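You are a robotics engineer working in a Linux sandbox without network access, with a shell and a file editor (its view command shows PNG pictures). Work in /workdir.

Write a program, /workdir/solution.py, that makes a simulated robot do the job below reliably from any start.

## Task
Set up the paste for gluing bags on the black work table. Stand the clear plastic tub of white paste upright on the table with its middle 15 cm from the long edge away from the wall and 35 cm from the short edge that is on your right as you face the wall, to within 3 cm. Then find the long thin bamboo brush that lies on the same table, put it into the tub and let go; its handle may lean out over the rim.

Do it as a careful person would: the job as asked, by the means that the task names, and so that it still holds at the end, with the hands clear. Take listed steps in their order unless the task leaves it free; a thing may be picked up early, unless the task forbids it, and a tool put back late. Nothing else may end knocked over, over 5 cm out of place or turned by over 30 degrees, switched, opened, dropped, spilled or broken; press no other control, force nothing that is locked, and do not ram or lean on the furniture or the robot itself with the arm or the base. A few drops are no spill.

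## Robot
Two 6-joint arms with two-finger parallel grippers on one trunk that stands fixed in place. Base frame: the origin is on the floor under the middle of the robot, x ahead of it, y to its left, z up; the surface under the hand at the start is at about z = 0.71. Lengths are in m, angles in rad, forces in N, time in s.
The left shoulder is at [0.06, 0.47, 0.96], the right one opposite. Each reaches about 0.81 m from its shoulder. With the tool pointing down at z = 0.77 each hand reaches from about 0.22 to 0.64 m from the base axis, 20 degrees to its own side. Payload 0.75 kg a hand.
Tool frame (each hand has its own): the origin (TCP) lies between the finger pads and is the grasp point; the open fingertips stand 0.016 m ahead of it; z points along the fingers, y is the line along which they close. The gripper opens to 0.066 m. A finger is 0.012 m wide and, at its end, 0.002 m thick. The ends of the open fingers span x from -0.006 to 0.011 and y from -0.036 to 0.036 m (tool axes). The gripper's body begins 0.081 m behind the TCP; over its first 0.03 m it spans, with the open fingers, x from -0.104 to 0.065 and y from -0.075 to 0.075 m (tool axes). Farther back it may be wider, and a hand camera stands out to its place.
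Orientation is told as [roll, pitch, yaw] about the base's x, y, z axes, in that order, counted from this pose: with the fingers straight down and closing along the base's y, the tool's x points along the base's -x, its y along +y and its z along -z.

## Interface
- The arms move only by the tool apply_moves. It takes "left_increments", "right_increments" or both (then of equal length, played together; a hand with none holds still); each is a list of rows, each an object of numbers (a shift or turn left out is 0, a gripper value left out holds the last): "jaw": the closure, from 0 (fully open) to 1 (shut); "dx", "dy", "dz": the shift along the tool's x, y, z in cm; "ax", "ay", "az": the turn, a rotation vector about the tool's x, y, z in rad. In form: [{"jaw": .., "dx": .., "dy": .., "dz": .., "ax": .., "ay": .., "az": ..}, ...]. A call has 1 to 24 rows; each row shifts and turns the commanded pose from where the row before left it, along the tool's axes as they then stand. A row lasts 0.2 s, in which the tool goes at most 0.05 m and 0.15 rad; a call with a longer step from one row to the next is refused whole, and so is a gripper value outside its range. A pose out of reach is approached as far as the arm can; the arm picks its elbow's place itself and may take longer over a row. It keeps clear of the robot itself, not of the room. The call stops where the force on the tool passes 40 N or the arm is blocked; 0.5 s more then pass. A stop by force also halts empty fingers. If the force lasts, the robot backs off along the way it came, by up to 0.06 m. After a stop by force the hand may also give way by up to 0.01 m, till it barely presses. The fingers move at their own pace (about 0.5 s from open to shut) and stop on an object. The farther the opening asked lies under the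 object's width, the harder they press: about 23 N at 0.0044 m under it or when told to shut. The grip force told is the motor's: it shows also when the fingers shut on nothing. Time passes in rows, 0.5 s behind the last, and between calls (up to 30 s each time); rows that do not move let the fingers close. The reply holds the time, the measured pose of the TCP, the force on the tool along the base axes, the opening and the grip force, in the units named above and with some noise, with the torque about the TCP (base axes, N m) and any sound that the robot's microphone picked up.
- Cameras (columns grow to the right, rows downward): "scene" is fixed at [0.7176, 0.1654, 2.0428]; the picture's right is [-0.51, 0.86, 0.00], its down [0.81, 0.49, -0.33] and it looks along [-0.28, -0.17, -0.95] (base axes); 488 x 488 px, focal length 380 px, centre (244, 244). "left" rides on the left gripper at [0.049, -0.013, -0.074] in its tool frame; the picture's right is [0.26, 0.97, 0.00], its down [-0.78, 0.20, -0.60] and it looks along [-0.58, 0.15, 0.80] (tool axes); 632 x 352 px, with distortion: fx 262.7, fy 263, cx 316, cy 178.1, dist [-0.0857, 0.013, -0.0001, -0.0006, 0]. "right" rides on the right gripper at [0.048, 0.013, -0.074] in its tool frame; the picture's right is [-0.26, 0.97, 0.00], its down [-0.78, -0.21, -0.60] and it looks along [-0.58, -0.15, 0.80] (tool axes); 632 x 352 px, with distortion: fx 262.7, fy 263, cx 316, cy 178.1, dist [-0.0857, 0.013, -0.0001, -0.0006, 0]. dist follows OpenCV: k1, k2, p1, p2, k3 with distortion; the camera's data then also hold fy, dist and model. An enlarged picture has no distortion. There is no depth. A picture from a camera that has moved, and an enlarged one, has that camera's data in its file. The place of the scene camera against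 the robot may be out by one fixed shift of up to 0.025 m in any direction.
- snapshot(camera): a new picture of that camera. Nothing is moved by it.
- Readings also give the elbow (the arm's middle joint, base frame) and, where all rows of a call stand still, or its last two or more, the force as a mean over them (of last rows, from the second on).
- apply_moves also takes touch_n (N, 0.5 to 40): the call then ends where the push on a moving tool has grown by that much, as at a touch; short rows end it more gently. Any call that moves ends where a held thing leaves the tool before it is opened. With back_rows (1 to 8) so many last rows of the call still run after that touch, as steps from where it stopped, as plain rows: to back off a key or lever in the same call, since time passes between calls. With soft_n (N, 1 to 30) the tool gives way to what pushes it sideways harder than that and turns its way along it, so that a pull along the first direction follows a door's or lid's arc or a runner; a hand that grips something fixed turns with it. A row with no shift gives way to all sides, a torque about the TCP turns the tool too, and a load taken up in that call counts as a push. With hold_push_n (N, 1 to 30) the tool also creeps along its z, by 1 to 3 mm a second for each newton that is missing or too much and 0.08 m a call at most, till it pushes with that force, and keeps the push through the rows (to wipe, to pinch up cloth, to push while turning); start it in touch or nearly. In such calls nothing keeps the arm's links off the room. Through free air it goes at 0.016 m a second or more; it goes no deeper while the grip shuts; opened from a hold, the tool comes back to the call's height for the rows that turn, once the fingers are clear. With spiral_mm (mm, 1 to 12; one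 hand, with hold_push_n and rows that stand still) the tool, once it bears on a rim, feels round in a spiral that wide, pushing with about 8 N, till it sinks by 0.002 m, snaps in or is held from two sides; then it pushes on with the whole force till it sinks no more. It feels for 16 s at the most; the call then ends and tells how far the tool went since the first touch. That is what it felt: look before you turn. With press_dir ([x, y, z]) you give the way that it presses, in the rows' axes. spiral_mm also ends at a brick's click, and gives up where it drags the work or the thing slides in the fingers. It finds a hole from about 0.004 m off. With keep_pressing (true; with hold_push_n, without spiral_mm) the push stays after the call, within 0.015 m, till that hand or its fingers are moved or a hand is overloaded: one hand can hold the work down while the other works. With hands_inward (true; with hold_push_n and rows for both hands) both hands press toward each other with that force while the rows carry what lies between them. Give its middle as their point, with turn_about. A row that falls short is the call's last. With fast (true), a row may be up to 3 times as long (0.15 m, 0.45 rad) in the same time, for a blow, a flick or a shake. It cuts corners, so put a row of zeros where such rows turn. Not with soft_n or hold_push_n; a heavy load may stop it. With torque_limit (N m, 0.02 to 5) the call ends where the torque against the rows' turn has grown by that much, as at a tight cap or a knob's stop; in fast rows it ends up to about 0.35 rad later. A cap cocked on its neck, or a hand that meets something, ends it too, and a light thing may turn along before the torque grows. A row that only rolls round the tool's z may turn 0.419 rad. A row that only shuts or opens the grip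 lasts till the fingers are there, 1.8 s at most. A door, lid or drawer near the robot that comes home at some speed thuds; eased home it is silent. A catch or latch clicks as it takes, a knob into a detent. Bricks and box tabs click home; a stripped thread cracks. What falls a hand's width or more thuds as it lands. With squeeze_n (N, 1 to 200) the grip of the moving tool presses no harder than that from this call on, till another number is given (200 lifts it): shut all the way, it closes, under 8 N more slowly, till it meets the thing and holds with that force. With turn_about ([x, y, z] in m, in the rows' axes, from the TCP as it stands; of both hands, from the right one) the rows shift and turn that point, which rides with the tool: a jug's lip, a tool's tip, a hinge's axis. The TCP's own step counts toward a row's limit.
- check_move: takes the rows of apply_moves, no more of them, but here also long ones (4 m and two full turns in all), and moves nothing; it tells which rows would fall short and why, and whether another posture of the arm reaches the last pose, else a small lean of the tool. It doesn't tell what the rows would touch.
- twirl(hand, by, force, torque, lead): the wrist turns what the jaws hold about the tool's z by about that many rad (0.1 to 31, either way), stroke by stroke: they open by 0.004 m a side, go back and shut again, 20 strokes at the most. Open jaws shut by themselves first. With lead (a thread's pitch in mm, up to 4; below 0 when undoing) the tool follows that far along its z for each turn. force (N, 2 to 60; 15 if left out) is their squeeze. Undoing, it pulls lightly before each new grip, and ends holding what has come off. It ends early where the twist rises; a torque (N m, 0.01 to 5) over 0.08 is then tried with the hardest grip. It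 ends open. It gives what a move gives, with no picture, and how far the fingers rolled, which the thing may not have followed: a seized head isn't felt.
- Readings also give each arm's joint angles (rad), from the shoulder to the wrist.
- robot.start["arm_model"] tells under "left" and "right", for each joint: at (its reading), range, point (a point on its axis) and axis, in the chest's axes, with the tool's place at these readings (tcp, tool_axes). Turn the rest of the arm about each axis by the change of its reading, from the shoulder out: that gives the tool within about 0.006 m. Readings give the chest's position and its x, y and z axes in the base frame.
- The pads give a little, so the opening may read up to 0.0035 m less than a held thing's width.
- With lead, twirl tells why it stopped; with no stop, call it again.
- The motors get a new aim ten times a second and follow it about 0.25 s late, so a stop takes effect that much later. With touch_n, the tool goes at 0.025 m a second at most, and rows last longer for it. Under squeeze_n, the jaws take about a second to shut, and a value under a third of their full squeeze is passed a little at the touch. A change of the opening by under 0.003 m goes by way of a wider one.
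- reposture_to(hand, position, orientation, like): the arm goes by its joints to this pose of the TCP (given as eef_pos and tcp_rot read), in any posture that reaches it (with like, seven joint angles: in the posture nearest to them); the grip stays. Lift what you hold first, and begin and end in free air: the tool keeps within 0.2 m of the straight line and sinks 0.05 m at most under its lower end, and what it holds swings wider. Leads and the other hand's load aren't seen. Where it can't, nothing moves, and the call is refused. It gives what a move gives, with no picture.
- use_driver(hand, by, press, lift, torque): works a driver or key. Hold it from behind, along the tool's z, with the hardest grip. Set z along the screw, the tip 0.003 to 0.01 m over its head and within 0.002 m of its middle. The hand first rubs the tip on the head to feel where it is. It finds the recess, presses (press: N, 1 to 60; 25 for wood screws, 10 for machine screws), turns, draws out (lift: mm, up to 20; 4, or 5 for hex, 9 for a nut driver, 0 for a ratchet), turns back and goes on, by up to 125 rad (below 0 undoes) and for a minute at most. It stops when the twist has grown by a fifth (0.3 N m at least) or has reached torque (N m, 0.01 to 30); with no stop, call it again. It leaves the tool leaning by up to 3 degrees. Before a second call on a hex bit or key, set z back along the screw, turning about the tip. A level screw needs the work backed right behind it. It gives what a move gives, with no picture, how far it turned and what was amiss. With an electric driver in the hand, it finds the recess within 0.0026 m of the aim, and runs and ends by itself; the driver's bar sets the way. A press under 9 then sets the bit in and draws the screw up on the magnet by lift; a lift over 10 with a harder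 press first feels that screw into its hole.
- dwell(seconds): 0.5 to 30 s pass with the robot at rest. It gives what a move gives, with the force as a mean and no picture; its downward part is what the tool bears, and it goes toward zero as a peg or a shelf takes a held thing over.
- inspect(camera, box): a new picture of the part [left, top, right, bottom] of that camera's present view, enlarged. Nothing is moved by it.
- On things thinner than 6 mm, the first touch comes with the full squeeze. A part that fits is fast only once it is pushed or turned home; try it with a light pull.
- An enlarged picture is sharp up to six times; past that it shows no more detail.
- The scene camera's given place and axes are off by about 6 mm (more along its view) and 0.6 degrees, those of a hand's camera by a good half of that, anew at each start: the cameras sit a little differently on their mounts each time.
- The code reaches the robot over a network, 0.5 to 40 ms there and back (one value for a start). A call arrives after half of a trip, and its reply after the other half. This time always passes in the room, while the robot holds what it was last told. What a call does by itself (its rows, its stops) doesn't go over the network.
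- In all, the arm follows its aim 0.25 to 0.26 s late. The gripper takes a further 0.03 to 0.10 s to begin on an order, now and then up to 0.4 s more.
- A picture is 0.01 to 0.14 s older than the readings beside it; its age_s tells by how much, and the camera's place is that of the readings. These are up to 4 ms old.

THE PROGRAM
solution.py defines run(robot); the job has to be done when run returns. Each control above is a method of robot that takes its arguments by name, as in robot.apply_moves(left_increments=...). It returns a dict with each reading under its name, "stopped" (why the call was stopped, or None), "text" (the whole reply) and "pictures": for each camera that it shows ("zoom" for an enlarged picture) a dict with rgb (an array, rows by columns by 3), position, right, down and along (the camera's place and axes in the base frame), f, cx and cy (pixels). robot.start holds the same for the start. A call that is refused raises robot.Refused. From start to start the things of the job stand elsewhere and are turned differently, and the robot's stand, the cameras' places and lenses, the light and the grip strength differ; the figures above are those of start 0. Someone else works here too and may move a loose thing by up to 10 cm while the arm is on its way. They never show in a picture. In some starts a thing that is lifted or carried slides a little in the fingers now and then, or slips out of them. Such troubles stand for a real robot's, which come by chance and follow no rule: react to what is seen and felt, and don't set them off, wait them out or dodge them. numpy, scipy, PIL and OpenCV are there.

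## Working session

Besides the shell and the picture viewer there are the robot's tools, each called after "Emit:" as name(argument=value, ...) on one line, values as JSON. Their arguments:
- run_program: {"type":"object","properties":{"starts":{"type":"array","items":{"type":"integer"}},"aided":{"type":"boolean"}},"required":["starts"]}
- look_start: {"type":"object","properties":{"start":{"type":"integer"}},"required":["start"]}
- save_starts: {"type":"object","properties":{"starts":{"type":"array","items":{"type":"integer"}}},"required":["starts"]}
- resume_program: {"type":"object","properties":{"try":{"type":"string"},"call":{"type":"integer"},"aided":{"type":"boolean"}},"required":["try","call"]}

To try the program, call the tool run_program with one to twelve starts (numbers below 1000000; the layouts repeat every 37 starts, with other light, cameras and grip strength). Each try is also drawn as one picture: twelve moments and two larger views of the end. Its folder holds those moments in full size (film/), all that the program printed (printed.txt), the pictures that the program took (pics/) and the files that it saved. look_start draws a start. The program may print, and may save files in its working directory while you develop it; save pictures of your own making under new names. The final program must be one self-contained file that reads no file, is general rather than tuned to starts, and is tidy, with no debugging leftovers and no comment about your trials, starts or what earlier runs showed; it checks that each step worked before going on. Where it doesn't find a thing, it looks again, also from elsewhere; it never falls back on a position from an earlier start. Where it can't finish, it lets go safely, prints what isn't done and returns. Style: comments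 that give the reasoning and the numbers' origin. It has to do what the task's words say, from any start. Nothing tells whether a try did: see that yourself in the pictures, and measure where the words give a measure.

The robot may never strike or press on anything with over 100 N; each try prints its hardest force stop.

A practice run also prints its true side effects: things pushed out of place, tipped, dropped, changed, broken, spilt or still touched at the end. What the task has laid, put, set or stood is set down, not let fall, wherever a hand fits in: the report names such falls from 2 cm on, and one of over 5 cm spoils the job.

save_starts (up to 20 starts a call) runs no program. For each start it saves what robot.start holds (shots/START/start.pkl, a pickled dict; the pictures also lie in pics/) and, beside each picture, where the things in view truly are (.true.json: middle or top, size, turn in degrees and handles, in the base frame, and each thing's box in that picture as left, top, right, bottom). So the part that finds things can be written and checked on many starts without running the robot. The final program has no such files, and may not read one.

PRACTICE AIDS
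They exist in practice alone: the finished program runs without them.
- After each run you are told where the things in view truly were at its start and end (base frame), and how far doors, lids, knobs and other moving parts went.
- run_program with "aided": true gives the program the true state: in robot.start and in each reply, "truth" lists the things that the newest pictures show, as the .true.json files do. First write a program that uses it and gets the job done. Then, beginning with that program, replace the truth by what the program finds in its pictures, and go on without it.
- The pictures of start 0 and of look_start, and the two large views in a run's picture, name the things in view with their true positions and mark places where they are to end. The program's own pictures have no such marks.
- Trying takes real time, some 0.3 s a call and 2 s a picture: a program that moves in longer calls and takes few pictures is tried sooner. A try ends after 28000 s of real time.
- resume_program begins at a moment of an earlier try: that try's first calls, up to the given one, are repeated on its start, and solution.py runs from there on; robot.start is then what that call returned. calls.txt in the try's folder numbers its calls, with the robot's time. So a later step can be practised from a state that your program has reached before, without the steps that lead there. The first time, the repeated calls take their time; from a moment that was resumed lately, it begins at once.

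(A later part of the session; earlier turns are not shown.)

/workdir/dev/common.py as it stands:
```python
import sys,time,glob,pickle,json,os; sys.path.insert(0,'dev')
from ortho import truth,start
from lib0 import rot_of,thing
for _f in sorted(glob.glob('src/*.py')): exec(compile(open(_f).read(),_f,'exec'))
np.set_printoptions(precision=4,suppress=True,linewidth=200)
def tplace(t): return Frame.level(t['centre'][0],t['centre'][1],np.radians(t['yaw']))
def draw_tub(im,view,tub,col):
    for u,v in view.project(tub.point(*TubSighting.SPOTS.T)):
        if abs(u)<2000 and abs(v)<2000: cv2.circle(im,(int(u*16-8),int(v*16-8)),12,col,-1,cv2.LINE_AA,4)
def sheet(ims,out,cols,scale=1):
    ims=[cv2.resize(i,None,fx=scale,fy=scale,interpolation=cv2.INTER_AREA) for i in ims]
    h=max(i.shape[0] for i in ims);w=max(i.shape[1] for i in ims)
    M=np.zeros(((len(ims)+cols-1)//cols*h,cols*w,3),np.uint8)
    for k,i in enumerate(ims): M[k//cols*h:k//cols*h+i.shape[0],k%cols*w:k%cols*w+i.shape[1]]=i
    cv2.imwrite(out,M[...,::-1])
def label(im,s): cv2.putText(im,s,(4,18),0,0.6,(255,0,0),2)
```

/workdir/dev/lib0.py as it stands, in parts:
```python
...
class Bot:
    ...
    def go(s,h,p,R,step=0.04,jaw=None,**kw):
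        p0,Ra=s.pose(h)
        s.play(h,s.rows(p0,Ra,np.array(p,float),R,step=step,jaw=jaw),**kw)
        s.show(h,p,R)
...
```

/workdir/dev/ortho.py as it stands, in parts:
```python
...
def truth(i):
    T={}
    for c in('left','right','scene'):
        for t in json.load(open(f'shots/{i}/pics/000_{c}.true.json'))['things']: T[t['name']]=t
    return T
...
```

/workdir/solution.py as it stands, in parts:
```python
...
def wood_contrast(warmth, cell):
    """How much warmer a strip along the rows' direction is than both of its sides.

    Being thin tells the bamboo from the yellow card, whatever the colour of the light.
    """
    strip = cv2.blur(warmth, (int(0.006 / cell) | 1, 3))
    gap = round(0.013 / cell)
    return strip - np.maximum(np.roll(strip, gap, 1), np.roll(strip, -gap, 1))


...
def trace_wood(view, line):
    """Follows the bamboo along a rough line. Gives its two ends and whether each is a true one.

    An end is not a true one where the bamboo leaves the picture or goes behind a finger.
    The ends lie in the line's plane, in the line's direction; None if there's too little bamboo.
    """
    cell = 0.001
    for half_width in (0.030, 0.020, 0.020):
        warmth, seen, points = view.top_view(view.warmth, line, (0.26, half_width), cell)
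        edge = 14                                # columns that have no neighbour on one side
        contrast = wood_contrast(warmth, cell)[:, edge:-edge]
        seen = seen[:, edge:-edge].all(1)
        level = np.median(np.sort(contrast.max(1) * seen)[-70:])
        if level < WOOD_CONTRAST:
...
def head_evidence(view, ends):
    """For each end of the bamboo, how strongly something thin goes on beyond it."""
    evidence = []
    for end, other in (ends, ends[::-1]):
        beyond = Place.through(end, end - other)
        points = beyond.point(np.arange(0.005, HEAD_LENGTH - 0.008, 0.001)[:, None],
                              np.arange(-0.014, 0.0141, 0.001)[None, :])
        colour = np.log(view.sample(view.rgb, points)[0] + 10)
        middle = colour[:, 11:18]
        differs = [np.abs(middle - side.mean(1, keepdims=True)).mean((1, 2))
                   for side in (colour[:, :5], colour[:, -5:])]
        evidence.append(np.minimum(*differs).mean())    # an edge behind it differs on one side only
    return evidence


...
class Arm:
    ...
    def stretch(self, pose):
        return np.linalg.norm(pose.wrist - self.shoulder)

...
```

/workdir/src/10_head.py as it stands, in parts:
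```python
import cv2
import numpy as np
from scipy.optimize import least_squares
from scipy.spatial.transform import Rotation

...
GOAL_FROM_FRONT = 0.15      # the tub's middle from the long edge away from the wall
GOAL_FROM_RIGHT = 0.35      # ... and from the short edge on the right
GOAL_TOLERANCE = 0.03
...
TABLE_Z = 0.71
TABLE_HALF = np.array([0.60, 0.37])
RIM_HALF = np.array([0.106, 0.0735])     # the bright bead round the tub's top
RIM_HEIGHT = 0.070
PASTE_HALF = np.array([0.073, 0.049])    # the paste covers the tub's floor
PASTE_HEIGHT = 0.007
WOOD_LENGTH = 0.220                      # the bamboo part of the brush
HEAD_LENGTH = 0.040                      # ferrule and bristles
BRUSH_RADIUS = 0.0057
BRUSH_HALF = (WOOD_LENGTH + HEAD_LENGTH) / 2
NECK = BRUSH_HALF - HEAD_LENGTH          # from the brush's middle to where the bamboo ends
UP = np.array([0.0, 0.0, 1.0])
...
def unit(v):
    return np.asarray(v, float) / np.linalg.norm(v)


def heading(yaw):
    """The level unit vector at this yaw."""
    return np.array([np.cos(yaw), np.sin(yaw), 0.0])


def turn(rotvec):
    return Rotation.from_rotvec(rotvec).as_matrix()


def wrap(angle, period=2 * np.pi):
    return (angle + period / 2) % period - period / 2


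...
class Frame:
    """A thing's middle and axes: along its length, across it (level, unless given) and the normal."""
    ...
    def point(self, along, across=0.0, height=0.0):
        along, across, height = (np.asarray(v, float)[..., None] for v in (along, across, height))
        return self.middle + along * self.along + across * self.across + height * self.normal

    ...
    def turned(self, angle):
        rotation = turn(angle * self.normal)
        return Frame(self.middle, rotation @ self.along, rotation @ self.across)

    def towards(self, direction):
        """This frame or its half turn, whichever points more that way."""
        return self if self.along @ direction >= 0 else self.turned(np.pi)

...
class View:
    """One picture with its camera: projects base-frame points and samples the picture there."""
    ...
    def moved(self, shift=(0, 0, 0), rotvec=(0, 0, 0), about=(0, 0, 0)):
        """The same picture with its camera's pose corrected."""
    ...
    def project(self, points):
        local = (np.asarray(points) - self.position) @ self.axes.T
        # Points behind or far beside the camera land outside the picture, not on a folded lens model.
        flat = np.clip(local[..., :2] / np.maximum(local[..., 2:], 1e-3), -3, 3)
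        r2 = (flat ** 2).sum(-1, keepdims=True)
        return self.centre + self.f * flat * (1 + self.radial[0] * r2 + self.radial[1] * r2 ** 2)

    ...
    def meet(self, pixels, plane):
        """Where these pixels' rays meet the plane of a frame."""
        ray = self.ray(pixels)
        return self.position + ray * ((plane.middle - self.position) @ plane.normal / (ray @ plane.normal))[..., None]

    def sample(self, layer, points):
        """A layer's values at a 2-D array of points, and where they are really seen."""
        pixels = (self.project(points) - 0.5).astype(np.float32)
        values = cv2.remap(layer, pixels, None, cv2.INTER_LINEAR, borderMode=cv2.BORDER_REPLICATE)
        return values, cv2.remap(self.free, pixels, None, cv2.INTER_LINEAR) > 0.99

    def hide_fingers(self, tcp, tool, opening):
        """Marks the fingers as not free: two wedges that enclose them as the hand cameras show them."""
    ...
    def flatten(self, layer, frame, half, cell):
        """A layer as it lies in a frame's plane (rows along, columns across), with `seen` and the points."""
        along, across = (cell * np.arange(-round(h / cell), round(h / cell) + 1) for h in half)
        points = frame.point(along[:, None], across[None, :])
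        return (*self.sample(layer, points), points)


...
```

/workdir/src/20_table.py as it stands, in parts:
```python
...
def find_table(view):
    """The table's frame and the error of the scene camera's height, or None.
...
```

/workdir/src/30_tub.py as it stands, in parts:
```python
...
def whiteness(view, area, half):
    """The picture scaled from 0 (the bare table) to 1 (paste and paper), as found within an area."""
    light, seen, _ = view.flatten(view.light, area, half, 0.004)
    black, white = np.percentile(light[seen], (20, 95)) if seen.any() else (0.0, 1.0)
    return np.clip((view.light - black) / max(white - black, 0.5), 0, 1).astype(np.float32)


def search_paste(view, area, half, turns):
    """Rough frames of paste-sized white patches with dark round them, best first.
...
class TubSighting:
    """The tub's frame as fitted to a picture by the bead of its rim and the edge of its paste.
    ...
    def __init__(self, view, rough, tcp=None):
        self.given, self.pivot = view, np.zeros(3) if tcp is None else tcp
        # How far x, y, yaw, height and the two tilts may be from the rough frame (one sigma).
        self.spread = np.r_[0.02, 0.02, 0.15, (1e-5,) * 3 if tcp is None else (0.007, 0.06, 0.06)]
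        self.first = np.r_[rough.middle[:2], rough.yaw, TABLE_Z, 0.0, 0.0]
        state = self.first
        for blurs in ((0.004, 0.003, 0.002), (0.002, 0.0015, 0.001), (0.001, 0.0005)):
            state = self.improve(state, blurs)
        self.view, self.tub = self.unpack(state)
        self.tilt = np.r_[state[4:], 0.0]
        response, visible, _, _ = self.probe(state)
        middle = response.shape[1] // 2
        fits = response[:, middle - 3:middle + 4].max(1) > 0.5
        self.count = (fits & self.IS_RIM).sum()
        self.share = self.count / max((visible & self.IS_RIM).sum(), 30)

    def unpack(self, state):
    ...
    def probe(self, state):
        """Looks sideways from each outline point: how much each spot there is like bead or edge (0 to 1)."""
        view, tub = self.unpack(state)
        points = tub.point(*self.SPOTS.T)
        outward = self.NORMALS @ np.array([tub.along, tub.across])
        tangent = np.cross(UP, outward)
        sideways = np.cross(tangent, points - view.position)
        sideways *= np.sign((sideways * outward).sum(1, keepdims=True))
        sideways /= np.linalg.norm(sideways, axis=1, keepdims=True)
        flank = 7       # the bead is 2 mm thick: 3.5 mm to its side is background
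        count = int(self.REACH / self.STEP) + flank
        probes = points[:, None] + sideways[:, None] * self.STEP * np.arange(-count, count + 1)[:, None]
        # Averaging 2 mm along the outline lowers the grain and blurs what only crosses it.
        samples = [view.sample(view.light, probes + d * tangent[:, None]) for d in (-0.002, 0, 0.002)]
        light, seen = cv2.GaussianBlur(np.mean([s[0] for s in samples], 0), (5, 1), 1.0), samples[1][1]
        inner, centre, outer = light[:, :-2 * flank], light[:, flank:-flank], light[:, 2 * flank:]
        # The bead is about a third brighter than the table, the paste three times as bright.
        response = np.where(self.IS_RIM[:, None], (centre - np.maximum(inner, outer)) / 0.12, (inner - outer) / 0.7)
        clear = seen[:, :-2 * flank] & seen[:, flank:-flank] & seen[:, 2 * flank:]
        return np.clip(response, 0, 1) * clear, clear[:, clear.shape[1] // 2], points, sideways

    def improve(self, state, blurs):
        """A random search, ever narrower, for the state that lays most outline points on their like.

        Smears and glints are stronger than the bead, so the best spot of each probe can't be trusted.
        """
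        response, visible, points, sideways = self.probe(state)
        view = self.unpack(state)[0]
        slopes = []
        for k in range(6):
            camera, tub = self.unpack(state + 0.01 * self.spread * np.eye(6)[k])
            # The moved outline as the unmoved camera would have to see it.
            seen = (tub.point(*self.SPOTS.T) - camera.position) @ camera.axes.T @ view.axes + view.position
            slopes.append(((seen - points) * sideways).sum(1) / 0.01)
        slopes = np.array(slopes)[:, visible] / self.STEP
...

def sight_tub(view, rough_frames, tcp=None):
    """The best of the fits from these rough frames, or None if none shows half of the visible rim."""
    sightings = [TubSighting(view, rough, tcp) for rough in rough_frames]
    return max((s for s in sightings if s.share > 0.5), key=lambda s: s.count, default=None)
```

View /workdir/dev/m1.png

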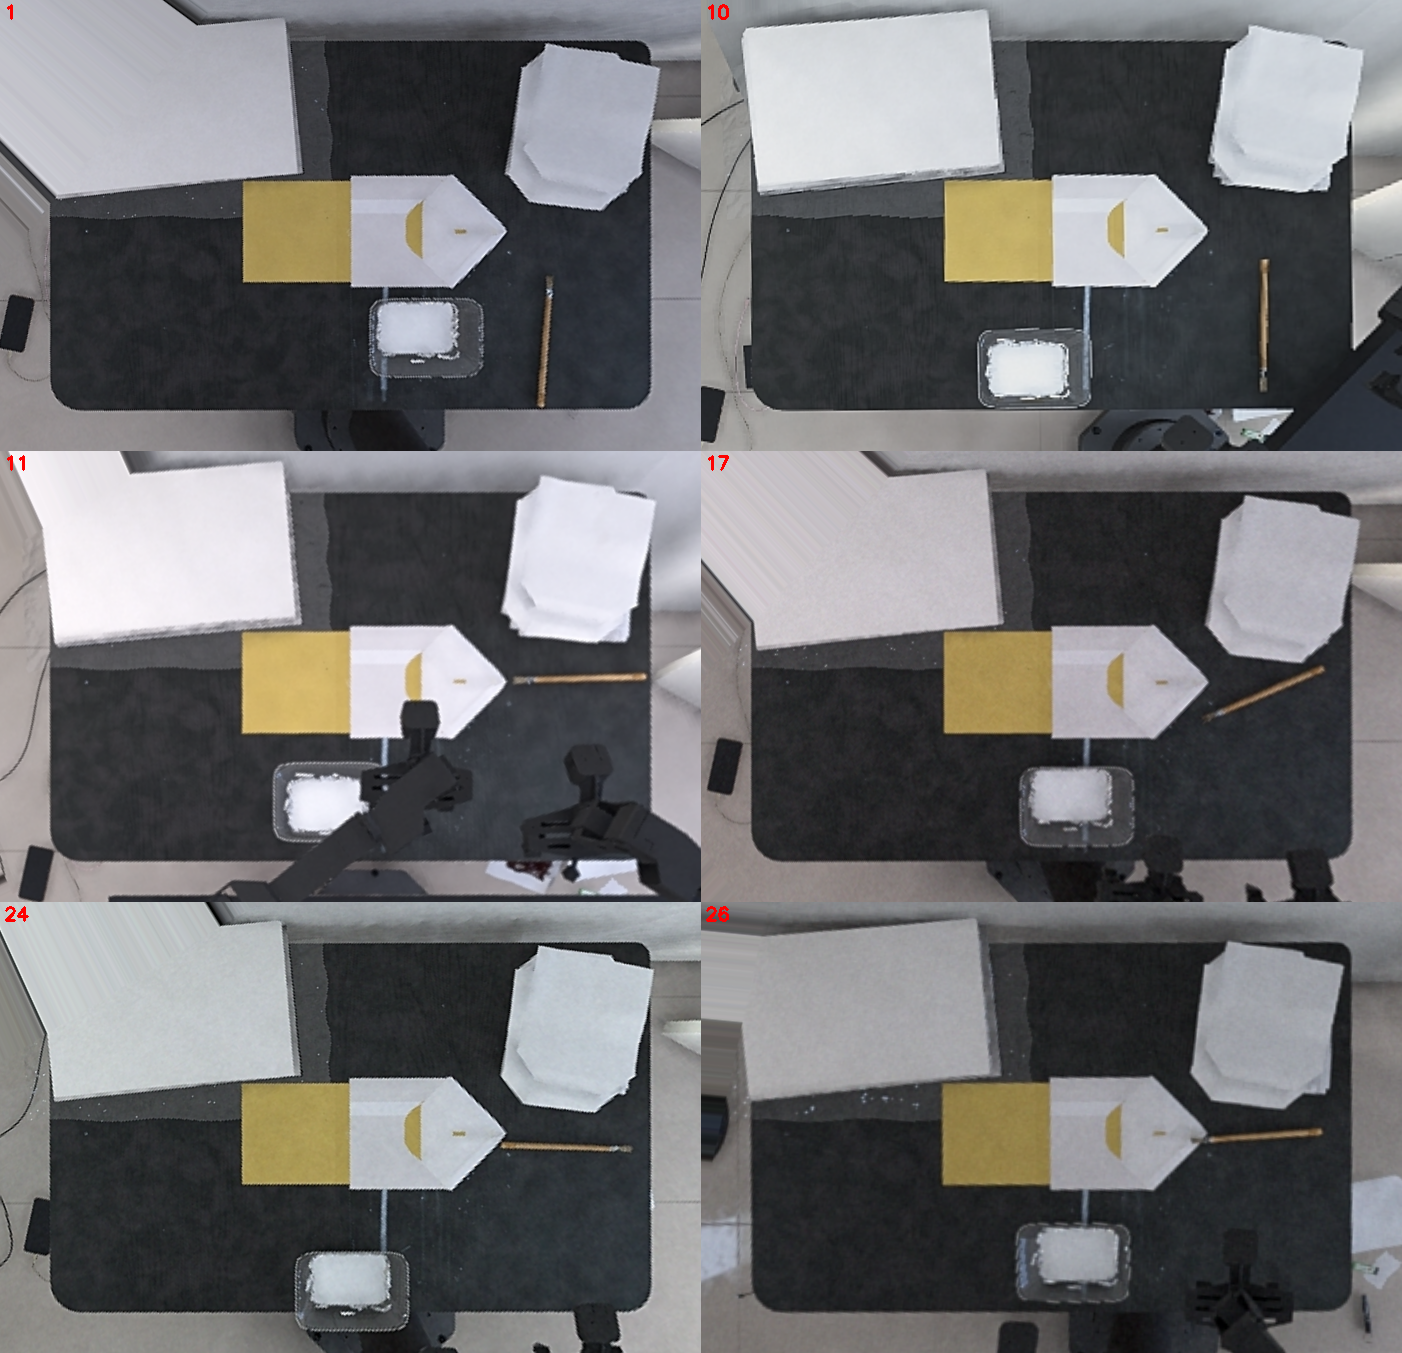

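```bash
cd /workdir && cat > src/05_doc.py <<'EOF'
"""Stands the tub of paste at its place on the work table and lays the brush in it.

The job runs in rounds. Each round looks at the table with both hands out of the way, picks the
one step that is still missing, and does it. The next round's look is the check of that step,
and it is also the answer to any trouble: a thing that was moved, missed or lost on the way.

The scene camera measures the things against the table's edges. It is centimetres out against
the arms, so a hand's own camera guides each grasp and the brush's way into the tub.
Lengths are in metres, angles in radians, and places in the robot's base frame.
"""
EOF
python3 - <<'EOF'
import re
p='src/30_tub.py'; s=open(p).read()
s=s.replace('''        response, visible, _, _ = self.probe(state)
        middle = response.shape[1] // 2
        fits = response[:, middle - 3:middle + 4].max(1) > 0.5
        self.count = (fits & self.IS_RIM).sum()
        self.share = self.count / max((visible & self.IS_RIM).sum(), 30)
''','''        response, visible, ground, _, _ = self.probe(state)
        middle = response.shape[1] // 2
        fits = response[:, middle - 3:middle + 4].max(1) > 0.4
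        self.score = fits.sum()
        # The bead only shows where the dark table is behind it, not paper or paste.
        testable = visible & self.IS_RIM
        testable &= ground < np.min(ground[testable], initial=np.inf) + 0.7
        self.share = fits[testable].sum() / max(testable.sum(), 25)
''')
s=s.replace('''        return np.clip(response, 0, 1) * clear, clear[:, clear.shape[1] // 2], points, sideways
''','''        middle = clear.shape[1] // 2
        return np.clip(response, 0, 1) * clear, clear[:, middle], np.maximum(inner, outer)[:, middle], points, sideways
''')
s=s.replace("response, visible, points, sideways = self.probe(state)","response, visible, _, points, sideways = self.probe(state)")
s=s[:s.index('def sight_tub')]+'''def sight_tub(view, rough_frames, tcp=None):
    """The best of the fits from these rough frames, or None if none shows half of the visible rim."""
    sightings = [TubSighting(view, rough, tcp) for rough in rough_frames]
    return max((s for s in sightings if s.share > 0.5), key=lambda s: s.score, default=None)


def in_paste(points, tub):
    """Whether points lie over the tub's floor; the margin takes in its sloping walls' foot."""
    return (np.abs(tub.local(points)[..., :2]) < PASTE_HALF + 0.015).all(-1)


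def gap_to_tub(points, tub):
    """The least distance of these points from the tub's walls, inside or outside."""
    local = tub.local(points)
    share = np.clip(local[:, 2:] / RIM_HEIGHT, 0, 1)
    beyond = np.abs(local[:, :2]) - (PASTE_HALF + share * (RIM_HALF - PASTE_HALF))
    sideways = np.where((beyond > 0).all(1), np.hypot(*beyond.T), beyond.max(1))
    return np.hypot(sideways, np.maximum(local[:, 2] - RIM_HEIGHT, 0)).min()
'''
open(p,'w').write(s)
EOF
cat > src/40_brush.py <<'EOF'


# --------------------------------------------------------------------------
# Finding the brush. Its frame lies on its axis, half way along it, and points to the head.
# --------------------------------------------------------------------------

WOOD_CONTRAST = 0.15    # bamboo is warmer than table, paper and floor by about 0.5; grain is 0.05


def wood_contrast(warmth, cell):
    """How much warmer a strip along the rows' direction is than both of its sides.

    Being thin tells the bamboo from the yellow card, whatever the colour of the light.
    """
    strip = cv2.blur(warmth, (int(0.006 / cell) | 1, 3))
    gap = round(0.013 / cell)
    return strip - np.maximum(np.roll(strip, gap, 1), np.roll(strip, -gap, 1))


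def search_wood(view, area, half, turns, cell):
    """The most bamboo-like line in the area's plane with its middle within `half` of the area's, or None."""
    size = np.hypot(*half) + WOOD_LENGTH / 2
    run = int(WOOD_LENGTH / cell) | 1
    best_score, best = 0.05, None      # at least 5 cm of full contrast: more than the bag's slit
    for angle in turns:
        frame = area.turned(angle)
        warmth, seen, points = view.flatten(view.warmth, frame, (size, size), cell)
        seen = cv2.erode(seen.astype(np.uint8), np.ones((3, 3), np.uint8))
        wood = np.clip(wood_contrast(warmth, cell) / (2 * WOOD_CONTRAST), 0, 1) * seen
        score = cell * cv2.boxFilter(wood, -1, (1, run), normalize=False, borderType=cv2.BORDER_CONSTANT)
        score[(np.abs(area.local(points)[..., :2]) > half).any(-1)] = 0
        index = np.unravel_index(np.argmax(score), score.shape)
        if score[index] > best_score:
            best_score, best = score[index], frame.shifted(points[index] - frame.middle)
    return best


def trace_wood(view, line):
    """Follows the bamboo along a rough line. Gives its two ends and whether each is a true one.

    An end is not a true one where the bamboo leaves the picture or goes behind a finger.
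    The ends lie in the line's plane, in the line's direction; None if there's too little bamboo.
    """
    cell = 0.001
    for half_width in (0.026, 0.020, 0.020):
        warmth, seen, points = view.flatten(view.warmth, line, (0.26, half_width), cell)
        edge = 14                                # columns that have no neighbour on one side
        contrast = wood_contrast(warmth, cell)[:, edge:-edge]
        seen = seen[:, half_width_cells(seen, 4)].all(1)
        level = np.median(np.sort(contrast.max(1) * seen)[-50:])
        if level < WOOD_CONTRAST:
            return None
        wood = seen & (contrast.max(1) > 0.45 * level)
        # Bridge glints, paste specks and the tub's rim, then keep the longest stretch.
        wood = cv2.morphologyEx(wood[:, None].astype(np.uint8), cv2.MORPH_CLOSE, np.ones((9, 1), np.uint8))
        count, labels = cv2.connectedComponents(wood)
        if count < 2:
            return None
        rows = np.flatnonzero(labels[:, 0] == 1 + np.argmax(np.bincount(labels[:, 0])[1:]))
        if len(rows) < 40:
            return None
        weight = np.maximum(contrast[rows] - 0.3 * level, 1e-6)
        offsets = (np.arange(contrast.shape[1]) - contrast.shape[1] // 2) * cell
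        along = (rows - len(warmth) // 2) * cell
        centre = np.polyval(np.polyfit(along, weight @ offsets / weight.sum(1), 1), along[[0, -1]])
        ends = line.point(along[[0, -1]], centre)
        line = Frame(ends.mean(0), ends[1] - ends[0], np.cross(line.normal, ends[1] - ends[0]))
    return ends, np.array([seen[max(rows[0] - 8, 0)], seen[min(rows[-1] + 8, len(seen) - 1)]])


def head_evidence(view, ends):
    """For each end of the bamboo, how strongly something thin goes on beyond it."""
    evidence = []
    for end, other in (ends, ends[::-1]):
        points = Frame(end, end - other).point(np.arange(0.005, HEAD_LENGTH - 0.008, 0.001)[:, None],
                                               np.arange(-0.014, 0.0141, 0.001)[None, :])
        colour = np.log(view.sample(view.rgb, points)[0] + 10)
        middle = colour[:, 11:18]
        differs = [np.abs(middle - side.mean(1, keepdims=True)).mean((1, 2))
                   for side in (colour[:, :5], colour[:, -5:])]
        evidence.append(np.minimum(*differs).mean())    # an edge behind it differs on one side only
    return evidence


def rest_of_brush(view, ends, tub):
    """The brush's frame from the bamboo's ends as they seem to lie on the table, or None.

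    A picture has no depth. But the brush lies flat, lies across the tub or leans on its rim,
    and of these ways only the true one gives it its known length.
    """
    butt, neck = ends if np.argmax(head_evidence(view, ends)) else ends[::-1]
    low = np.array([butt, neck + (neck - butt) * HEAD_LENGTH / WOOD_LENGTH])
    high = view.meet(view.project(low), tub.shifted((RIM_HEIGHT + BRUSH_RADIUS) * UP))
    steps = np.linspace(0, 1, 131)

    def within(line, half):
        return (np.abs(tub.local(np.linspace(*line, len(steps)))[:, :2]) < half).all(1)

    ways = [] if within(low, PASTE_HALF).any() else [low]
    over = within(high, RIM_HALF)
    if over[len(over) // 2] and not over[0] and not over[-1]:
        ways.append(high)
    for k in np.flatnonzero(over[1:] != over[:-1]):
        down = int(steps[k] < 0.5)          # the longer side of the rim goes down
        if over[k + down] == in_paste(low[down], tub):
            way = low.copy()
            way[1 - down] += (high - low)[1 - down] / abs(steps[k] - down)
            ways.append(way)
    errors = [abs(np.linalg.norm(tip - butt) - 2 * BRUSH_HALF) for butt, tip in ways]
    if min(errors, default=np.inf) > 0.03:       # more is a partly hidden brush, or something else
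        return None
    butt, tip = ways[np.argmin(errors)]
    return Frame((butt + tip) / 2, tip - butt)


def sight_brush(view, guess, window, tcp):
    """The brush's frame near a guess as a hand camera shows it, and the hand's error of tilt, or None.

    The error is known where both ends of the bamboo show: 1 degree changes its length by 6 mm.
    """
    line = search_wood(view, guess, (window + 0.03, window), np.radians(np.arange(-15, 16, 3)), 0.002)
    traced = line and trace_wood(view, line)
    if not traced:
        return None
    ends, true_ends = traced
    tilt = np.zeros(3)
    if true_ends.all():
        pixels = view.project(ends)

        def ends_at(angle):
            return view.moved(rotvec=angle * guess.across, about=tcp).meet(pixels, guess)

        angle = min(np.arange(-0.2, 0.2, 0.002), key=lambda a: np.hypot(
            (np.linalg.norm(np.subtract(*ends_at(a))) - WOOD_LENGTH) / 0.006, a / 0.06))
        ends, tilt = ends_at(angle), angle * guess.across
    along = unit(ends[1] - ends[0])
    if true_ends.any():
        middle = (ends + np.outer((BRUSH_HALF, -NECK), along))[true_ends].mean(0)
    else:
        middle = ends[0] + along * ((guess.middle - ends[0]) @ along)
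    return Frame(middle, along), tilt


def brush_points(brush):
    return brush.point(np.linspace(-BRUSH_HALF, BRUSH_HALF, 40))


def lies_in(brush, tub):
    tip = brush.point(BRUSH_HALF)
    return bool(in_paste(tip, tub)) and tip[2] < TABLE_Z + 0.02
EOF
sed -i 's/        seen = seen\[:, half_width_cells(seen, 4)\].all(1)/        seen = seen[:, seen.shape[1] \/\/ 2 - 4:seen.shape[1] \/\/ 2 + 5].all(1)/' src/40_brush.py
cat > src/50_arm.py <<'EOF'


# --------------------------------------------------------------------------
# The arms
# --------------------------------------------------------------------------

TOOL_DOWN = np.diag([-1.0, 1.0, -1.0])   # the tool's axes (columns) at roll, pitch and yaw 0
FULL_OPENING = 0.066
FINGERTIP = 0.016          # ahead of the TCP
# From the arm model: the links' lengths, and the joints' ends less a reserve for corrections.
UPPER_ARM, FOREARM, WRIST_TO_TCP = 0.306, 0.300, 0.200
LOWEST_UPPER_ARM = 0.153   # its angle above the level, with the shoulder joint at its end
TWIST_LIMIT = 2.7          # the last joint turns 3.05 either way
ABOVE_ALL = TABLE_Z + 0.15     # a height of the TCP that clears the tub and the paper stacks


class Trouble(Exception):
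    """A step did not work out, and the table has to be looked at anew."""


class Pose:
    """A place of the TCP and the tool's axes as columns."""

    def __init__(self, point, axes):
        self.point, self.axes = np.array(point, float), axes

    @staticmethod
    def facing(point, yaw, lean=(0, 0, 0)):
        """Fingers down and the hand's camera looking along `yaw`, then leant by a rotation vector."""
        return Pose(point, turn(lean) @ turn(yaw * UP) @ TOOL_DOWN)

    def on(self, frame):
        """For a grip, which is a pose in a thing's own axes: the hand's pose with the thing at `frame`."""
        return Pose(frame.point(*self.point), frame.axes @ self.axes)

    def shifted(self, by):
        return Pose(self.point + by, self.axes)

    def backed(self, distance):
        return self.shifted(-distance * self.axes[:, 2])

    def tilted(self, rotvec):
        return Pose(self.point, turn(rotvec) @ self.axes)

    def place(self, points):
        return self.point + points @ self.axes.T

    def lean_and_yaw(self):
        axis = np.cross(-UP, self.axes[:, 2])
        lean = axis / np.sinc(np.arccos(np.clip(-self.axes[2, 2], -1, 1)) / np.pi)
        level = turn(-lean) @ self.axes @ TOOL_DOWN
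        return lean, np.arctan2(level[1, 0], level[0, 0])


def hand_points(opening):
    """Points about 1 cm apart on the fingers, the camera and the front of the body, in tool axes."""
    points = [(x, y, -0.081) for x in np.linspace(-0.104, 0.065, 18) for y in np.linspace(-0.075, 0.075, 16)]
    points += [(x, y, -0.068) for x in np.linspace(0.03, 0.07, 5) for y in np.linspace(-0.03, 0.03, 7)]
    for z in np.arange(FINGERTIP, -0.081, -0.008):
        # A finger is a wedge that grows from its given tip to the given span of the open hand.
        width, thickness = np.interp(-z, (-0.016, 0.07), (0.01, 0.03)), np.interp(-z, (-0.016, 0.05), (0.002, 0.042))
        points += [(x, side * (opening / 2 + y), z) for side in (-1, 1)
                   for x in np.linspace(-width, width, 5) for y in np.linspace(0, thickness, 4)]
    return np.array(points)


class Arm:
    """Moves one arm to poses in the base frame.

    The rows of a call go on from the last commanded pose, which the soft joints trail by up to
    a centimetre. So that pose is kept here as `aim`, and `settle` takes out what is left.
    """

    def __init__(self, robot, side, readings):
        self.robot, self.side, self.readings = robot, side, readings
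        self.shoulder = np.add(robot.start["chest position"], robot.start["arm_model"][side]["point"][1])
        # Over the robot's own bench: clear of the room, and out of the scene camera's way.
        self.home = Pose.facing((0.12, 0.22 * np.sign(self.shoulder[1]), 1.02), 0.0)
        self.aim = self.pose

    @property
    def pose(self):
        axes = Rotation.from_euler("xyz", self.readings[self.side + "_tcp_rot"]).as_matrix() @ TOOL_DOWN
        return Pose(self.readings[self.side + "_eef_pos"], axes)

    @property
    def opening(self):
        return self.readings[self.side + "_opening"]

    # ---- What the arm can reach ----

    def wrist(self, pose):
        return pose.backed(WRIST_TO_TCP).point - self.shoulder

    def azimuth(self, pose):
        x, y, _ = self.wrist(pose)
        return np.arctan2(y, x)

    def twist(self, pose):
        """About what the last joint reads in this pose."""
        return wrap(pose.lean_and_yaw()[1] - self.azimuth(pose))

    def forearm(self, pose, upper_arm_angle):
        elbow = UPPER_ARM * (np.cos(upper_arm_angle) * heading(self.azimuth(pose)) + np.sin(upper_arm_angle) * UP)
        return self.wrist(pose) - elbow

    def slack(self, pose):
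        """How much farther out the wrist could go."""
        slope = np.arcsin(unit(self.wrist(pose))[2])
        return FOREARM - np.linalg.norm(self.forearm(pose, max(slope, LOWEST_UPPER_ARM)))

    def reaches(self, pose, reserve=0.015):
        wrist = self.wrist(pose)
        if self.slack(pose) < reserve or abs(self.twist(pose)) > TWIST_LIMIT:
            return False
        angle = np.arcsin(unit(wrist)[2]) + np.arccos(np.linalg.norm(wrist) / (UPPER_ARM + FOREARM))
        # With the hand in line with the forearm, the wrist would have to spin to follow small moves.
        return unit(self.forearm(pose, angle)) @ pose.axes[:, 2] < np.cos(0.25)

    def drawn_in(self, pose, reserve=0.015):
        """The pose, moved level toward the shoulder as far as it must be to be in reach."""
        for _ in range(3):
            pose = pose.shifted(min(self.slack(pose) - reserve, 0) * heading(self.azimuth(pose)))
        return pose

    def can_follow(self, *poses):
        reply = self.robot.check_move(**{self.side + "_increments": self.rows(poses, 1.0, 1.2)})
        return "would fall short" not in reply["text"]

    # ---- Moving ----

    def rows(self, poses, step, turn_step):
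        """Rows along straight lines from the aim. The hand turns the way round that the last joint allows."""
        rows, start = [], self.aim
        for end in poses:
            first, last = (np.r_[p.point, p.lean_and_yaw()[0], self.azimuth(p) + self.twist(p)]
                           for p in (start, end))
            change = last - first
            angle = np.linalg.norm(change[3:6]) + abs(change[6])
            count = int(max(np.linalg.norm(change[:3]) / step, angle / turn_step)) + 1
            for state in np.linspace(first, last, count + 1)[1:]:
                pose = Pose.facing(state[:3], state[6], state[3:6])
                shift = 100 * start.axes.T @ (pose.point - start.point)
                spin = Rotation.from_matrix(start.axes.T @ pose.axes).as_rotvec()
                rows.append(dict(zip(("dx", "dy", "dz", "ax", "ay", "az"), np.r_[shift, spin].tolist())))
                start = pose
        return rows

    def play(self, rows, **options):
        for first in range(0, len(rows), 24):
            try:
                reply = self.robot.apply_moves(**{self.side + "_increments": rows[first:first + 24]}, **options)
                self.readings.update(reply)
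                stopped = reply["stopped"] or ("out of reach" if "out of reach" in reply["text"] else None)
            except self.robot.Refused as refusal:
                stopped = refusal
            if stopped:
                self.aim = self.pose
                raise Trouble(f"the {self.side} arm stopped: {stopped}")

    def move(self, *poses, step=0.04, opening=None):
        poses = [self.drawn_in(pose, 0.003) for pose in poses]
        rows = self.rows(poses, step, min(5 * step, 0.14))
        if opening is not None:
            rows[0]["jaw"] = 1 - opening / FULL_OPENING
        self.aim = poses[-1]
        self.play(rows)
        # The joints' give explains 1 to 2 cm; more means that the arm was kept from its way.
        if np.linalg.norm(self.pose.point - self.aim.point) > 0.04:
            self.aim = self.pose
            raise Trouble(f"the {self.side} arm stayed short of its aim")

    def settle(self, pose, tolerance=0.003):
        """Adds what is missing to the aim, slowly, until the readings say that the tool is there."""
        for _ in range(4):
            missing = pose.point - self.pose.point
            spin = Rotation.from_matrix(pose.axes @ self.pose.axes.T).as_rotvec()
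            if np.linalg.norm(missing) < tolerance and np.linalg.norm(spin) < 0.03:
                return
            self.move(self.aim.shifted(0.9 * missing).tilted(0.9 * spin), step=0.012)

    def grip(self, opening, squeeze=200):
        self.play([{"jaw": 1 - opening / FULL_OPENING}], squeeze_n=squeeze)

    def touch_down(self, rows):
        """Creeps along the fingers for so many rows, until they rest on something with 2 N."""
        self.play([{"dz": 0.0}] * rows, hold_push_n=2)
        self.aim = self.pose

    def look(self):
        view = View(self.robot.snapshot(camera=self.side)["pictures"][self.side])
        view.hide_fingers(self.pose.point, self.pose.axes, self.opening)
        return view

    def park(self):
        """Backs the fingers out of whatever they are in, rises and goes home."""
        if np.linalg.norm(self.pose.point - self.home.point) < 0.03:
            return
        if self.pose.point[2] < ABOVE_ALL:
            clear = self.pose.backed(0.06)
            self.move(clear, clear.shifted(max(ABOVE_ALL - clear.point[2], 0) * UP), step=0.02)
        self.move(self.home, opening=FULL_OPENING)
EOF
cat > src/55_plan.py <<'EOF'


# --------------------------------------------------------------------------
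# Choosing grips
# --------------------------------------------------------------------------

def wall_grip(wall, side):
    """One finger inside a wall of the tub (0 to 3, short ones even) and one outside, 14 mm under the rim.

    The pads lean as the wall does. A short wall takes 2 degrees more, by which the far end sags.
    """
    distance, lean = ((0.094, np.radians(24)), (0.063, np.radians(18)))[wall % 2]
    outward = wall * np.pi / 2
    return Pose.facing(distance * heading(outward) + 0.056 * UP, outward + side * np.pi / 2,
                       lean * heading(outward + np.pi / 2))


def brush_grip(yaw, shift, pitch, roll=0.0):
    """Across the handle with the fingertips level with its underside; `pitch` leans the hand to the butt."""
    return Pose.facing((shift, 0, 0), yaw, (roll, -pitch, 0)).backed(FINGERTIP - BRUSH_RADIUS)


def brush_in_tub(tub):
    """The brush at rest in the tub: its tip in the paste, its handle on the rim of a short wall.

    The tip is 25 mm short of the far wall, and the brush's middle is 45 mm inside the rim,
    so it goes in and stays in even if it is 2 cm out along its length.
    """
    tip = tub.point(PASTE_HALF[0] - 0.023, 0, PASTE_HEIGHT)
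    along = unit(tip - tub.point(-RIM_HALF[0], 0, RIM_HEIGHT + BRUSH_RADIUS))
    return Frame(tip - BRUSH_HALF * along, along)


def tub_look(grasp, tub):
    """A pose near a grasp from which the whole tub shows beyond the fingertips."""
    return Pose(tub.point(0, 0, RIM_HEIGHT / 2) - grasp.axes @ (-0.09, 0, 0.18), grasp.axes)


def brush_look(grasp, brush):
    """A pose over one end of the brush, from which all of it shows between the open fingers."""
    back = np.sign(grasp.axes[:, 0] @ brush.along) * brush.along
    return Pose.facing(brush.middle + 0.11 * back + 0.12 * UP, grasp.lean_and_yaw()[1])


BRUSH_OPENING = 0.034       # 11 mm of room on either side of the handle
HAND_AT_BRUSH = hand_points(BRUSH_OPENING)
HAND_AT_TUB = hand_points(FULL_OPENING)
MARGIN = 0.012              # between the hand and a thing that it must not touch


def strain(arm, *poses):
    """A cost for poses near the arm's ends, where the hand truly lies up to 10 degrees from its reading."""
    return sum(max(1 - arm.slack(p) / 0.12, 0) ** 2 + 0.05 * arm.twist(p) ** 2 for p in poses)


def farthest_leg(arm, grip, tub, goal):
    """The tub's frame as near to the goal as this grip can bring it, or None. Its yaw stays."""
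    way = (goal.middle - tub.middle) * (1, 1, 0)
    ends = (tub.shifted(share * way) for share in np.arange(1, 0.25, -0.05))
    return next((end for end in ends if arm.reaches(grip.on(end), 0.02)), None)


def tub_plans(arms, tub, brush, goal):
    """(arm, grip) for moving the tub, best first. What one arm leaves of the way, a later round does."""
    plans = []
    for arm, wall, side in product(arms, range(4), (-1, 1)):
        grip = wall_grip(wall, side)
        grasp, end = grip.on(tub), farthest_leg(arm, grip, tub, goal)
        if end is None or not arm.reaches(grasp, 0.02) or not arm.reaches(arm.drawn_in(tub_look(grasp, tub), 0.02)):
            continue
        if brush and cdist(grasp.place(HAND_AT_TUB), brush_points(brush)).min() < MARGIN + BRUSH_RADIUS:
            continue
        # A short wall is better to see, and has more room inside it for the finger.
        cost = strain(arm, grasp, grip.on(end)) + wall % 2 + 30 * np.linalg.norm((end.middle - goal.middle)[:2])
        plans.append((cost, arm, grip))
    return [plan[1:] for plan in sorted(plans, key=lambda plan: plan[0])]


def brush_plans(arms, brush, tub, ends, paper_under):
    """(arm, grip when taking, grip when laying, end) for bringing the brush to one of `ends`, best first.

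    The handle is round, so a hand that has to roll to reach it can stand upright again to lay it.
    """
    plans = []
    for arm, yaw, shift, pitch in product(arms, (0, np.pi), (0, -0.02, 0.03), np.radians((10, 0, 20))):
        laying = brush_grip(yaw, shift, pitch)
        end_costs = [(strain(arm, laying.on(end)), k) for k, end in enumerate(ends)
                     if arm.reaches(laying.on(end), 0.02)
                     and gap_to_tub(laying.on(end).place(HAND_AT_BRUSH), tub) > 2 * MARGIN]
        for roll in np.radians((0, -10, 10, -20, 20)) if end_costs else ():
            taking = brush_grip(yaw, shift, pitch, roll)
            grasp = taking.on(brush)
            hand = grasp.place(HAND_AT_BRUSH)
            if not arm.reaches(grasp) or gap_to_tub(hand, tub) < MARGIN:
                continue
            # The stacks of paper are 9 cm high, and a picture doesn't tell them from a flat sheet.
            low = np.maximum(TABLE_Z + 0.09 + MARGIN - hand[:, 2], 0) * paper_under(hand)
            cost = (strain(arm, grasp) + min(end_costs)[0] + 40 * low.max()
                    + 20 * abs(shift) + 2 * abs(pitch - np.radians(10)) + 8 * roll ** 2)
            plans.append((cost, arm, taking, laying, ends[min(end_costs)[1]]))
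    return [plan[1:] for plan in sorted(plans, key=lambda plan: plan[0])]
EOF
python3 - <<'EOF'
p='/workdir/src/10_head.py'; s=open(p).read()
s=s.replace('''import cv2
import numpy as np
from scipy.optimize import least_squares
''','''from itertools import product

import cv2
import numpy as np
from scipy.optimize import least_squares
from scipy.spatial.distance import cdist
''')
open(p,'w').write(s)
EOF
cat > src/60_job.py <<'EOF'


# --------------------------------------------------------------------------
# The job
# --------------------------------------------------------------------------

ROUNDS = 16                     # the job takes three if nothing goes amiss
TUB_WALL = (0.001, 0.012)       # what the opening reads with a wall between the pads; empty it reads 0
HANDLE = (0.005, 0.016)         # ... and with the handle


class Job:
    def __init__(self, robot):
        self.robot = robot
        readings = dict(robot.start)
        self.arms = [Arm(robot, side, readings) for side in ("left", "right")]
        self.table = None
        self.camera_shift = np.zeros(3)     # what the scene camera's given place is known to be out by
        self.agreement = 0.06               # how far a hand may see a thing from where that camera does
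        self.paper = None
        self.tub_moves = 0
        self.brush_laid = False
        self.missing = "nothing is done"

    @property
    def goal(self):
        middle = self.table.point(TABLE_HALF[0] - GOAL_FROM_RIGHT, GOAL_FROM_FRONT - TABLE_HALF[1])
        return Frame(middle, self.table.along)

    # ---- Looking over the table ----

    def scene(self):
        return View(self.robot.snapshot(camera="scene")["pictures"]["scene"]).moved(self.camera_shift)

    def close_up(self, view, point, radius):
        """An enlarged picture of the scene camera's view round a point."""
        half = min(radius * view.f[0] / np.linalg.norm(point - view.position), view.size.min() / 2)
        corner = np.clip(view.project(point) - half, 0, view.size - 2 * half)
        box = [int(v) for v in np.r_[corner, corner + 2 * half]]
        return View(self.robot.inspect(camera="scene", box=box)["pictures"]["zoom"]).moved(self.camera_shift)

    def hand_views(self):
        """Pictures by the hands' cameras from high over the front of the table, each with its TCP."""
        for arm in self.arms:
            for swing in (-0.7, 0.0, 0.7):
                outward = swing - 0.5 * np.sign(arm.shoulder[1])
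                arm.move(Pose.facing(arm.shoulder + 0.33 * heading(outward) + 0.05 * UP, outward))
                yield arm.look(), arm.pose.point
            arm.park()

    def locate_table(self):
        view = self.scene()
        found = find_table(view)
        if found is None:
            # The parked arms may hide an edge from this camera: look again with them drawn aside.
            for arm in self.arms:
                arm.move(arm.home.shifted((0.0, 1.6 * arm.home.point[1], 0.0)).shifted((0.1, 0, 0)))
            found = find_table(self.scene())
        if found is None:
            raise Trouble("the table's front and right edges can't be seen")
        self.table, self.camera_shift[2] = found

    def locate_tub(self, view, tcp=None):
        for rough in search_paste(view, self.table, TABLE_HALF, np.radians(np.arange(0, 180, 10))):
            picture = self.close_up(view, rough.point(0, 0, RIM_HEIGHT / 2), 0.17) if tcp is None else view
            sighting = sight_tub(picture, around(rough, 0.01), tcp)
            if sighting:
                return sighting.tub
        return None

    def locate_brush(self, view, tub, tcp=None):
        plane = self.table.shifted(BRUSH_RADIUS * UP)
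        line = search_wood(view, plane, TABLE_HALF + 0.02, np.radians(np.arange(0, 180, 4)), 0.004)
        if line is None:
            return None
        if tcp is None:
            view = self.close_up(view, line.middle, 0.2)
        traced = trace_wood(view, line)
        return traced and rest_of_brush(view, traced[0], tub)

    def survey(self):
        """The frames of the tub and the brush, by the scene camera or else by the hands' cameras."""
        for arm in self.arms:
            arm.park()
        if self.table is None:
            self.locate_table()
        view = self.scene()
        self.paper = view, whiteness(view, self.table, TABLE_HALF)
        tub = self.locate_tub(view) or first(self.locate_tub(*seen) for seen in self.hand_views())
        if tub is None:
            raise Trouble("the tub can't be found standing on the table")
        brush = self.locate_brush(view, tub)
        brush = brush or first(self.locate_brush(other, tub, tcp) for other, tcp in self.hand_views())
        for arm in self.arms:
            arm.park()
        return tub, brush

    def paper_under(self, points):
        """Whether the last survey showed something white on the table under each of these points."""
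        view, white = self.paper
        ground = np.c_[points[:, :2], np.full(len(points), TABLE_Z)]
        on_table = (np.abs(self.table.local(ground)[:, :2]) < TABLE_HALF).all(1)
        return on_table & (view.sample(white, ground[None])[0][0] > 0.8)

    def align_camera(self, surveyed, seen):
        """Takes a hand's first sight of a thing as the measure of the scene camera's error.

        Gives that shift. If it is more than the cameras explain, the thing was moved meanwhile.
        """
        shift = (seen.middle - surveyed.middle) * (1, 1, 0)
        self.camera_shift += shift
        self.table = self.table.shifted(shift)
        agreement, self.agreement = self.agreement, 0.03
        if np.linalg.norm(shift) > agreement:
            raise Trouble("a thing isn't where the scene camera showed it")
        return shift

    # ---- Looking from a hand ----

    def see_tub(self, arm, guess, window):
        view = arm.look()
        rough = search_paste(view, guess, (window, window), np.radians(np.arange(-15, 16, 7.5)))
        sighting = sight_tub(view, rough + around(guess, 0.02), arm.pose.point)
        if sighting is None or np.linalg.norm((sighting.tub.middle - guess.middle)[:2]) > window:
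            raise Trouble("the tub isn't where it was")
        return sighting.tub, sighting.tilt

    def see_brush(self, arm, guess, window, tilt):
        tcp = arm.pose.point
        sighting = sight_brush(arm.look().moved(rotvec=tilt, about=tcp), guess, window, tcp)
        # Seen at a slant, its ends tell its place along itself less well than it shows across.
        if sighting is None or (np.abs(guess.local(sighting[0].middle)[:2]) > (window + 0.012, window)).any():
            raise Trouble("the brush isn't where it was")
        return sighting[0], tilt + sighting[1]

    # ---- The tub ----

    def move_tub(self, tub, brush, goal):
        for arm, grip in tub_plans(self.arms, tub, brush, goal):
            look = arm.drawn_in(tub_look(grip.on(tub), tub))
            if arm.can_follow(look, grip.on(tub), grip.on(farthest_leg(arm, grip, tub, goal))):
                break
        else:
            raise Trouble("no hand can reach the tub")
        arm.move(look, opening=FULL_OPENING)
        seen, tilt = self.see_tub(arm, tub, 0.08)
        goal = goal.shifted(self.align_camera(tub, seen))
        # Someone may move the tub at any time, so the way down is made in stages with a look at each.
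        arm.move(grip.on(seen).tilted(-tilt).backed(0.055), step=0.025)
        near, tilt = self.see_tub(arm, seen, 0.025)
        end = farthest_leg(arm, grip, near, goal.shifted(near.middle - seen.middle))
        if end is None:
            raise Trouble(f"the {arm.side} hand can't bring the tub any nearer")
        arm.settle(grip.on(near).tilted(-tilt))
        self.see_tub(arm, near, 0.02)
        self.tub_moves += 1
        self.carry_tub(arm, end.middle - near.middle)

    def carry_tub(self, arm, way):
        start = arm.pose
        try:
            arm.grip(0)
            self.check_hold(arm, TUB_WALL, "tub")
            # Low, so that a slip does no harm; 25 mm keeps a sagging far end off the table.
            lifted = start.shifted(0.025 * UP)
            arm.settle(lifted, tolerance=0.008)
            self.check_hold(arm, TUB_WALL, "tub")
            arm.move(arm.aim.shifted(way), step=0.02)
            arm.settle(lifted.shifted(way), tolerance=0.005)
            self.check_hold(arm, TUB_WALL, "tub")
        finally:
            # Wherever the carry ended, the tub is set down there before the fingers open.
            if arm.opening > TUB_WALL[0]:
                arm.settle(arm.pose.shifted((start.point[2] - arm.pose.point[2]) * UP))
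            arm.grip(0.05)

    # ---- The brush ----

    def places_aside(self):
        """Places for the brush near the table's front, too far from the goal for the tub to come there."""
        return [Frame(self.goal.point(side * 0.26, 0.02, BRUSH_RADIUS), way * self.table.across)
                for side in (1, -1) for way in (1, -1)]

    def plans(self, brush, tub, ends=None):
        ends = ends or [brush_in_tub(tub), brush_in_tub(tub.turned(np.pi))]
        return brush_plans(self.arms, brush, tub, ends, self.paper_under)

    def take_brush(self, brush, plans):
        """Picks the brush up by the first plan that the robot can follow. Gives its arm, grip and end."""
        for arm, taking, laying, end in plans[:20]:
            look = arm.drawn_in(brush_look(taking.on(brush), brush))
            if arm.can_follow(look, taking.on(brush), laying.on(end)):
                break
        else:
            raise Trouble("no hand can reach the brush")
        arm.move(look, opening=FULL_OPENING)
        seen, tilt = self.see_brush(arm, brush, 0.07, np.zeros(3))
        shift = self.align_camera(brush, seen)
        arm.move(arm.drawn_in(taking.on(seen).tilted(-tilt).backed(0.10)), taking.on(seen).tilted(-tilt).backed(0.045),
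                 step=0.025, opening=BRUSH_OPENING)
        near, _ = self.see_brush(arm, seen, 0.02, tilt)
        near = near.shifted(-seen.local(near.middle)[0] * near.along)    # the first sight of its ends is the better
        grasp = taking.on(near).tilted(-tilt)
        flat = brush.middle[2] < TABLE_Z + 3 * BRUSH_RADIUS
        arm.settle(grasp.backed(0.012 if flat else -0.006))
        self.see_brush(arm, near, 0.012, tilt)
        self.brush_laid = False
        try:
            if flat:
                # The handle is only 11 mm high: feel for the table, and again with the fingers nearly shut.
                arm.touch_down(10)
                arm.grip(0.02)
                arm.touch_down(4)
            arm.grip(0)
            self.check_hold(arm, HANDLE, "brush")
        except Trouble:
            arm.grip(BRUSH_OPENING)
            raise
        return arm, laying, end.shifted(shift), shift

    def carry_brush(self, arm, pose):
        """Rises straight, so that neither end sweeps anything, and goes over to a pose."""
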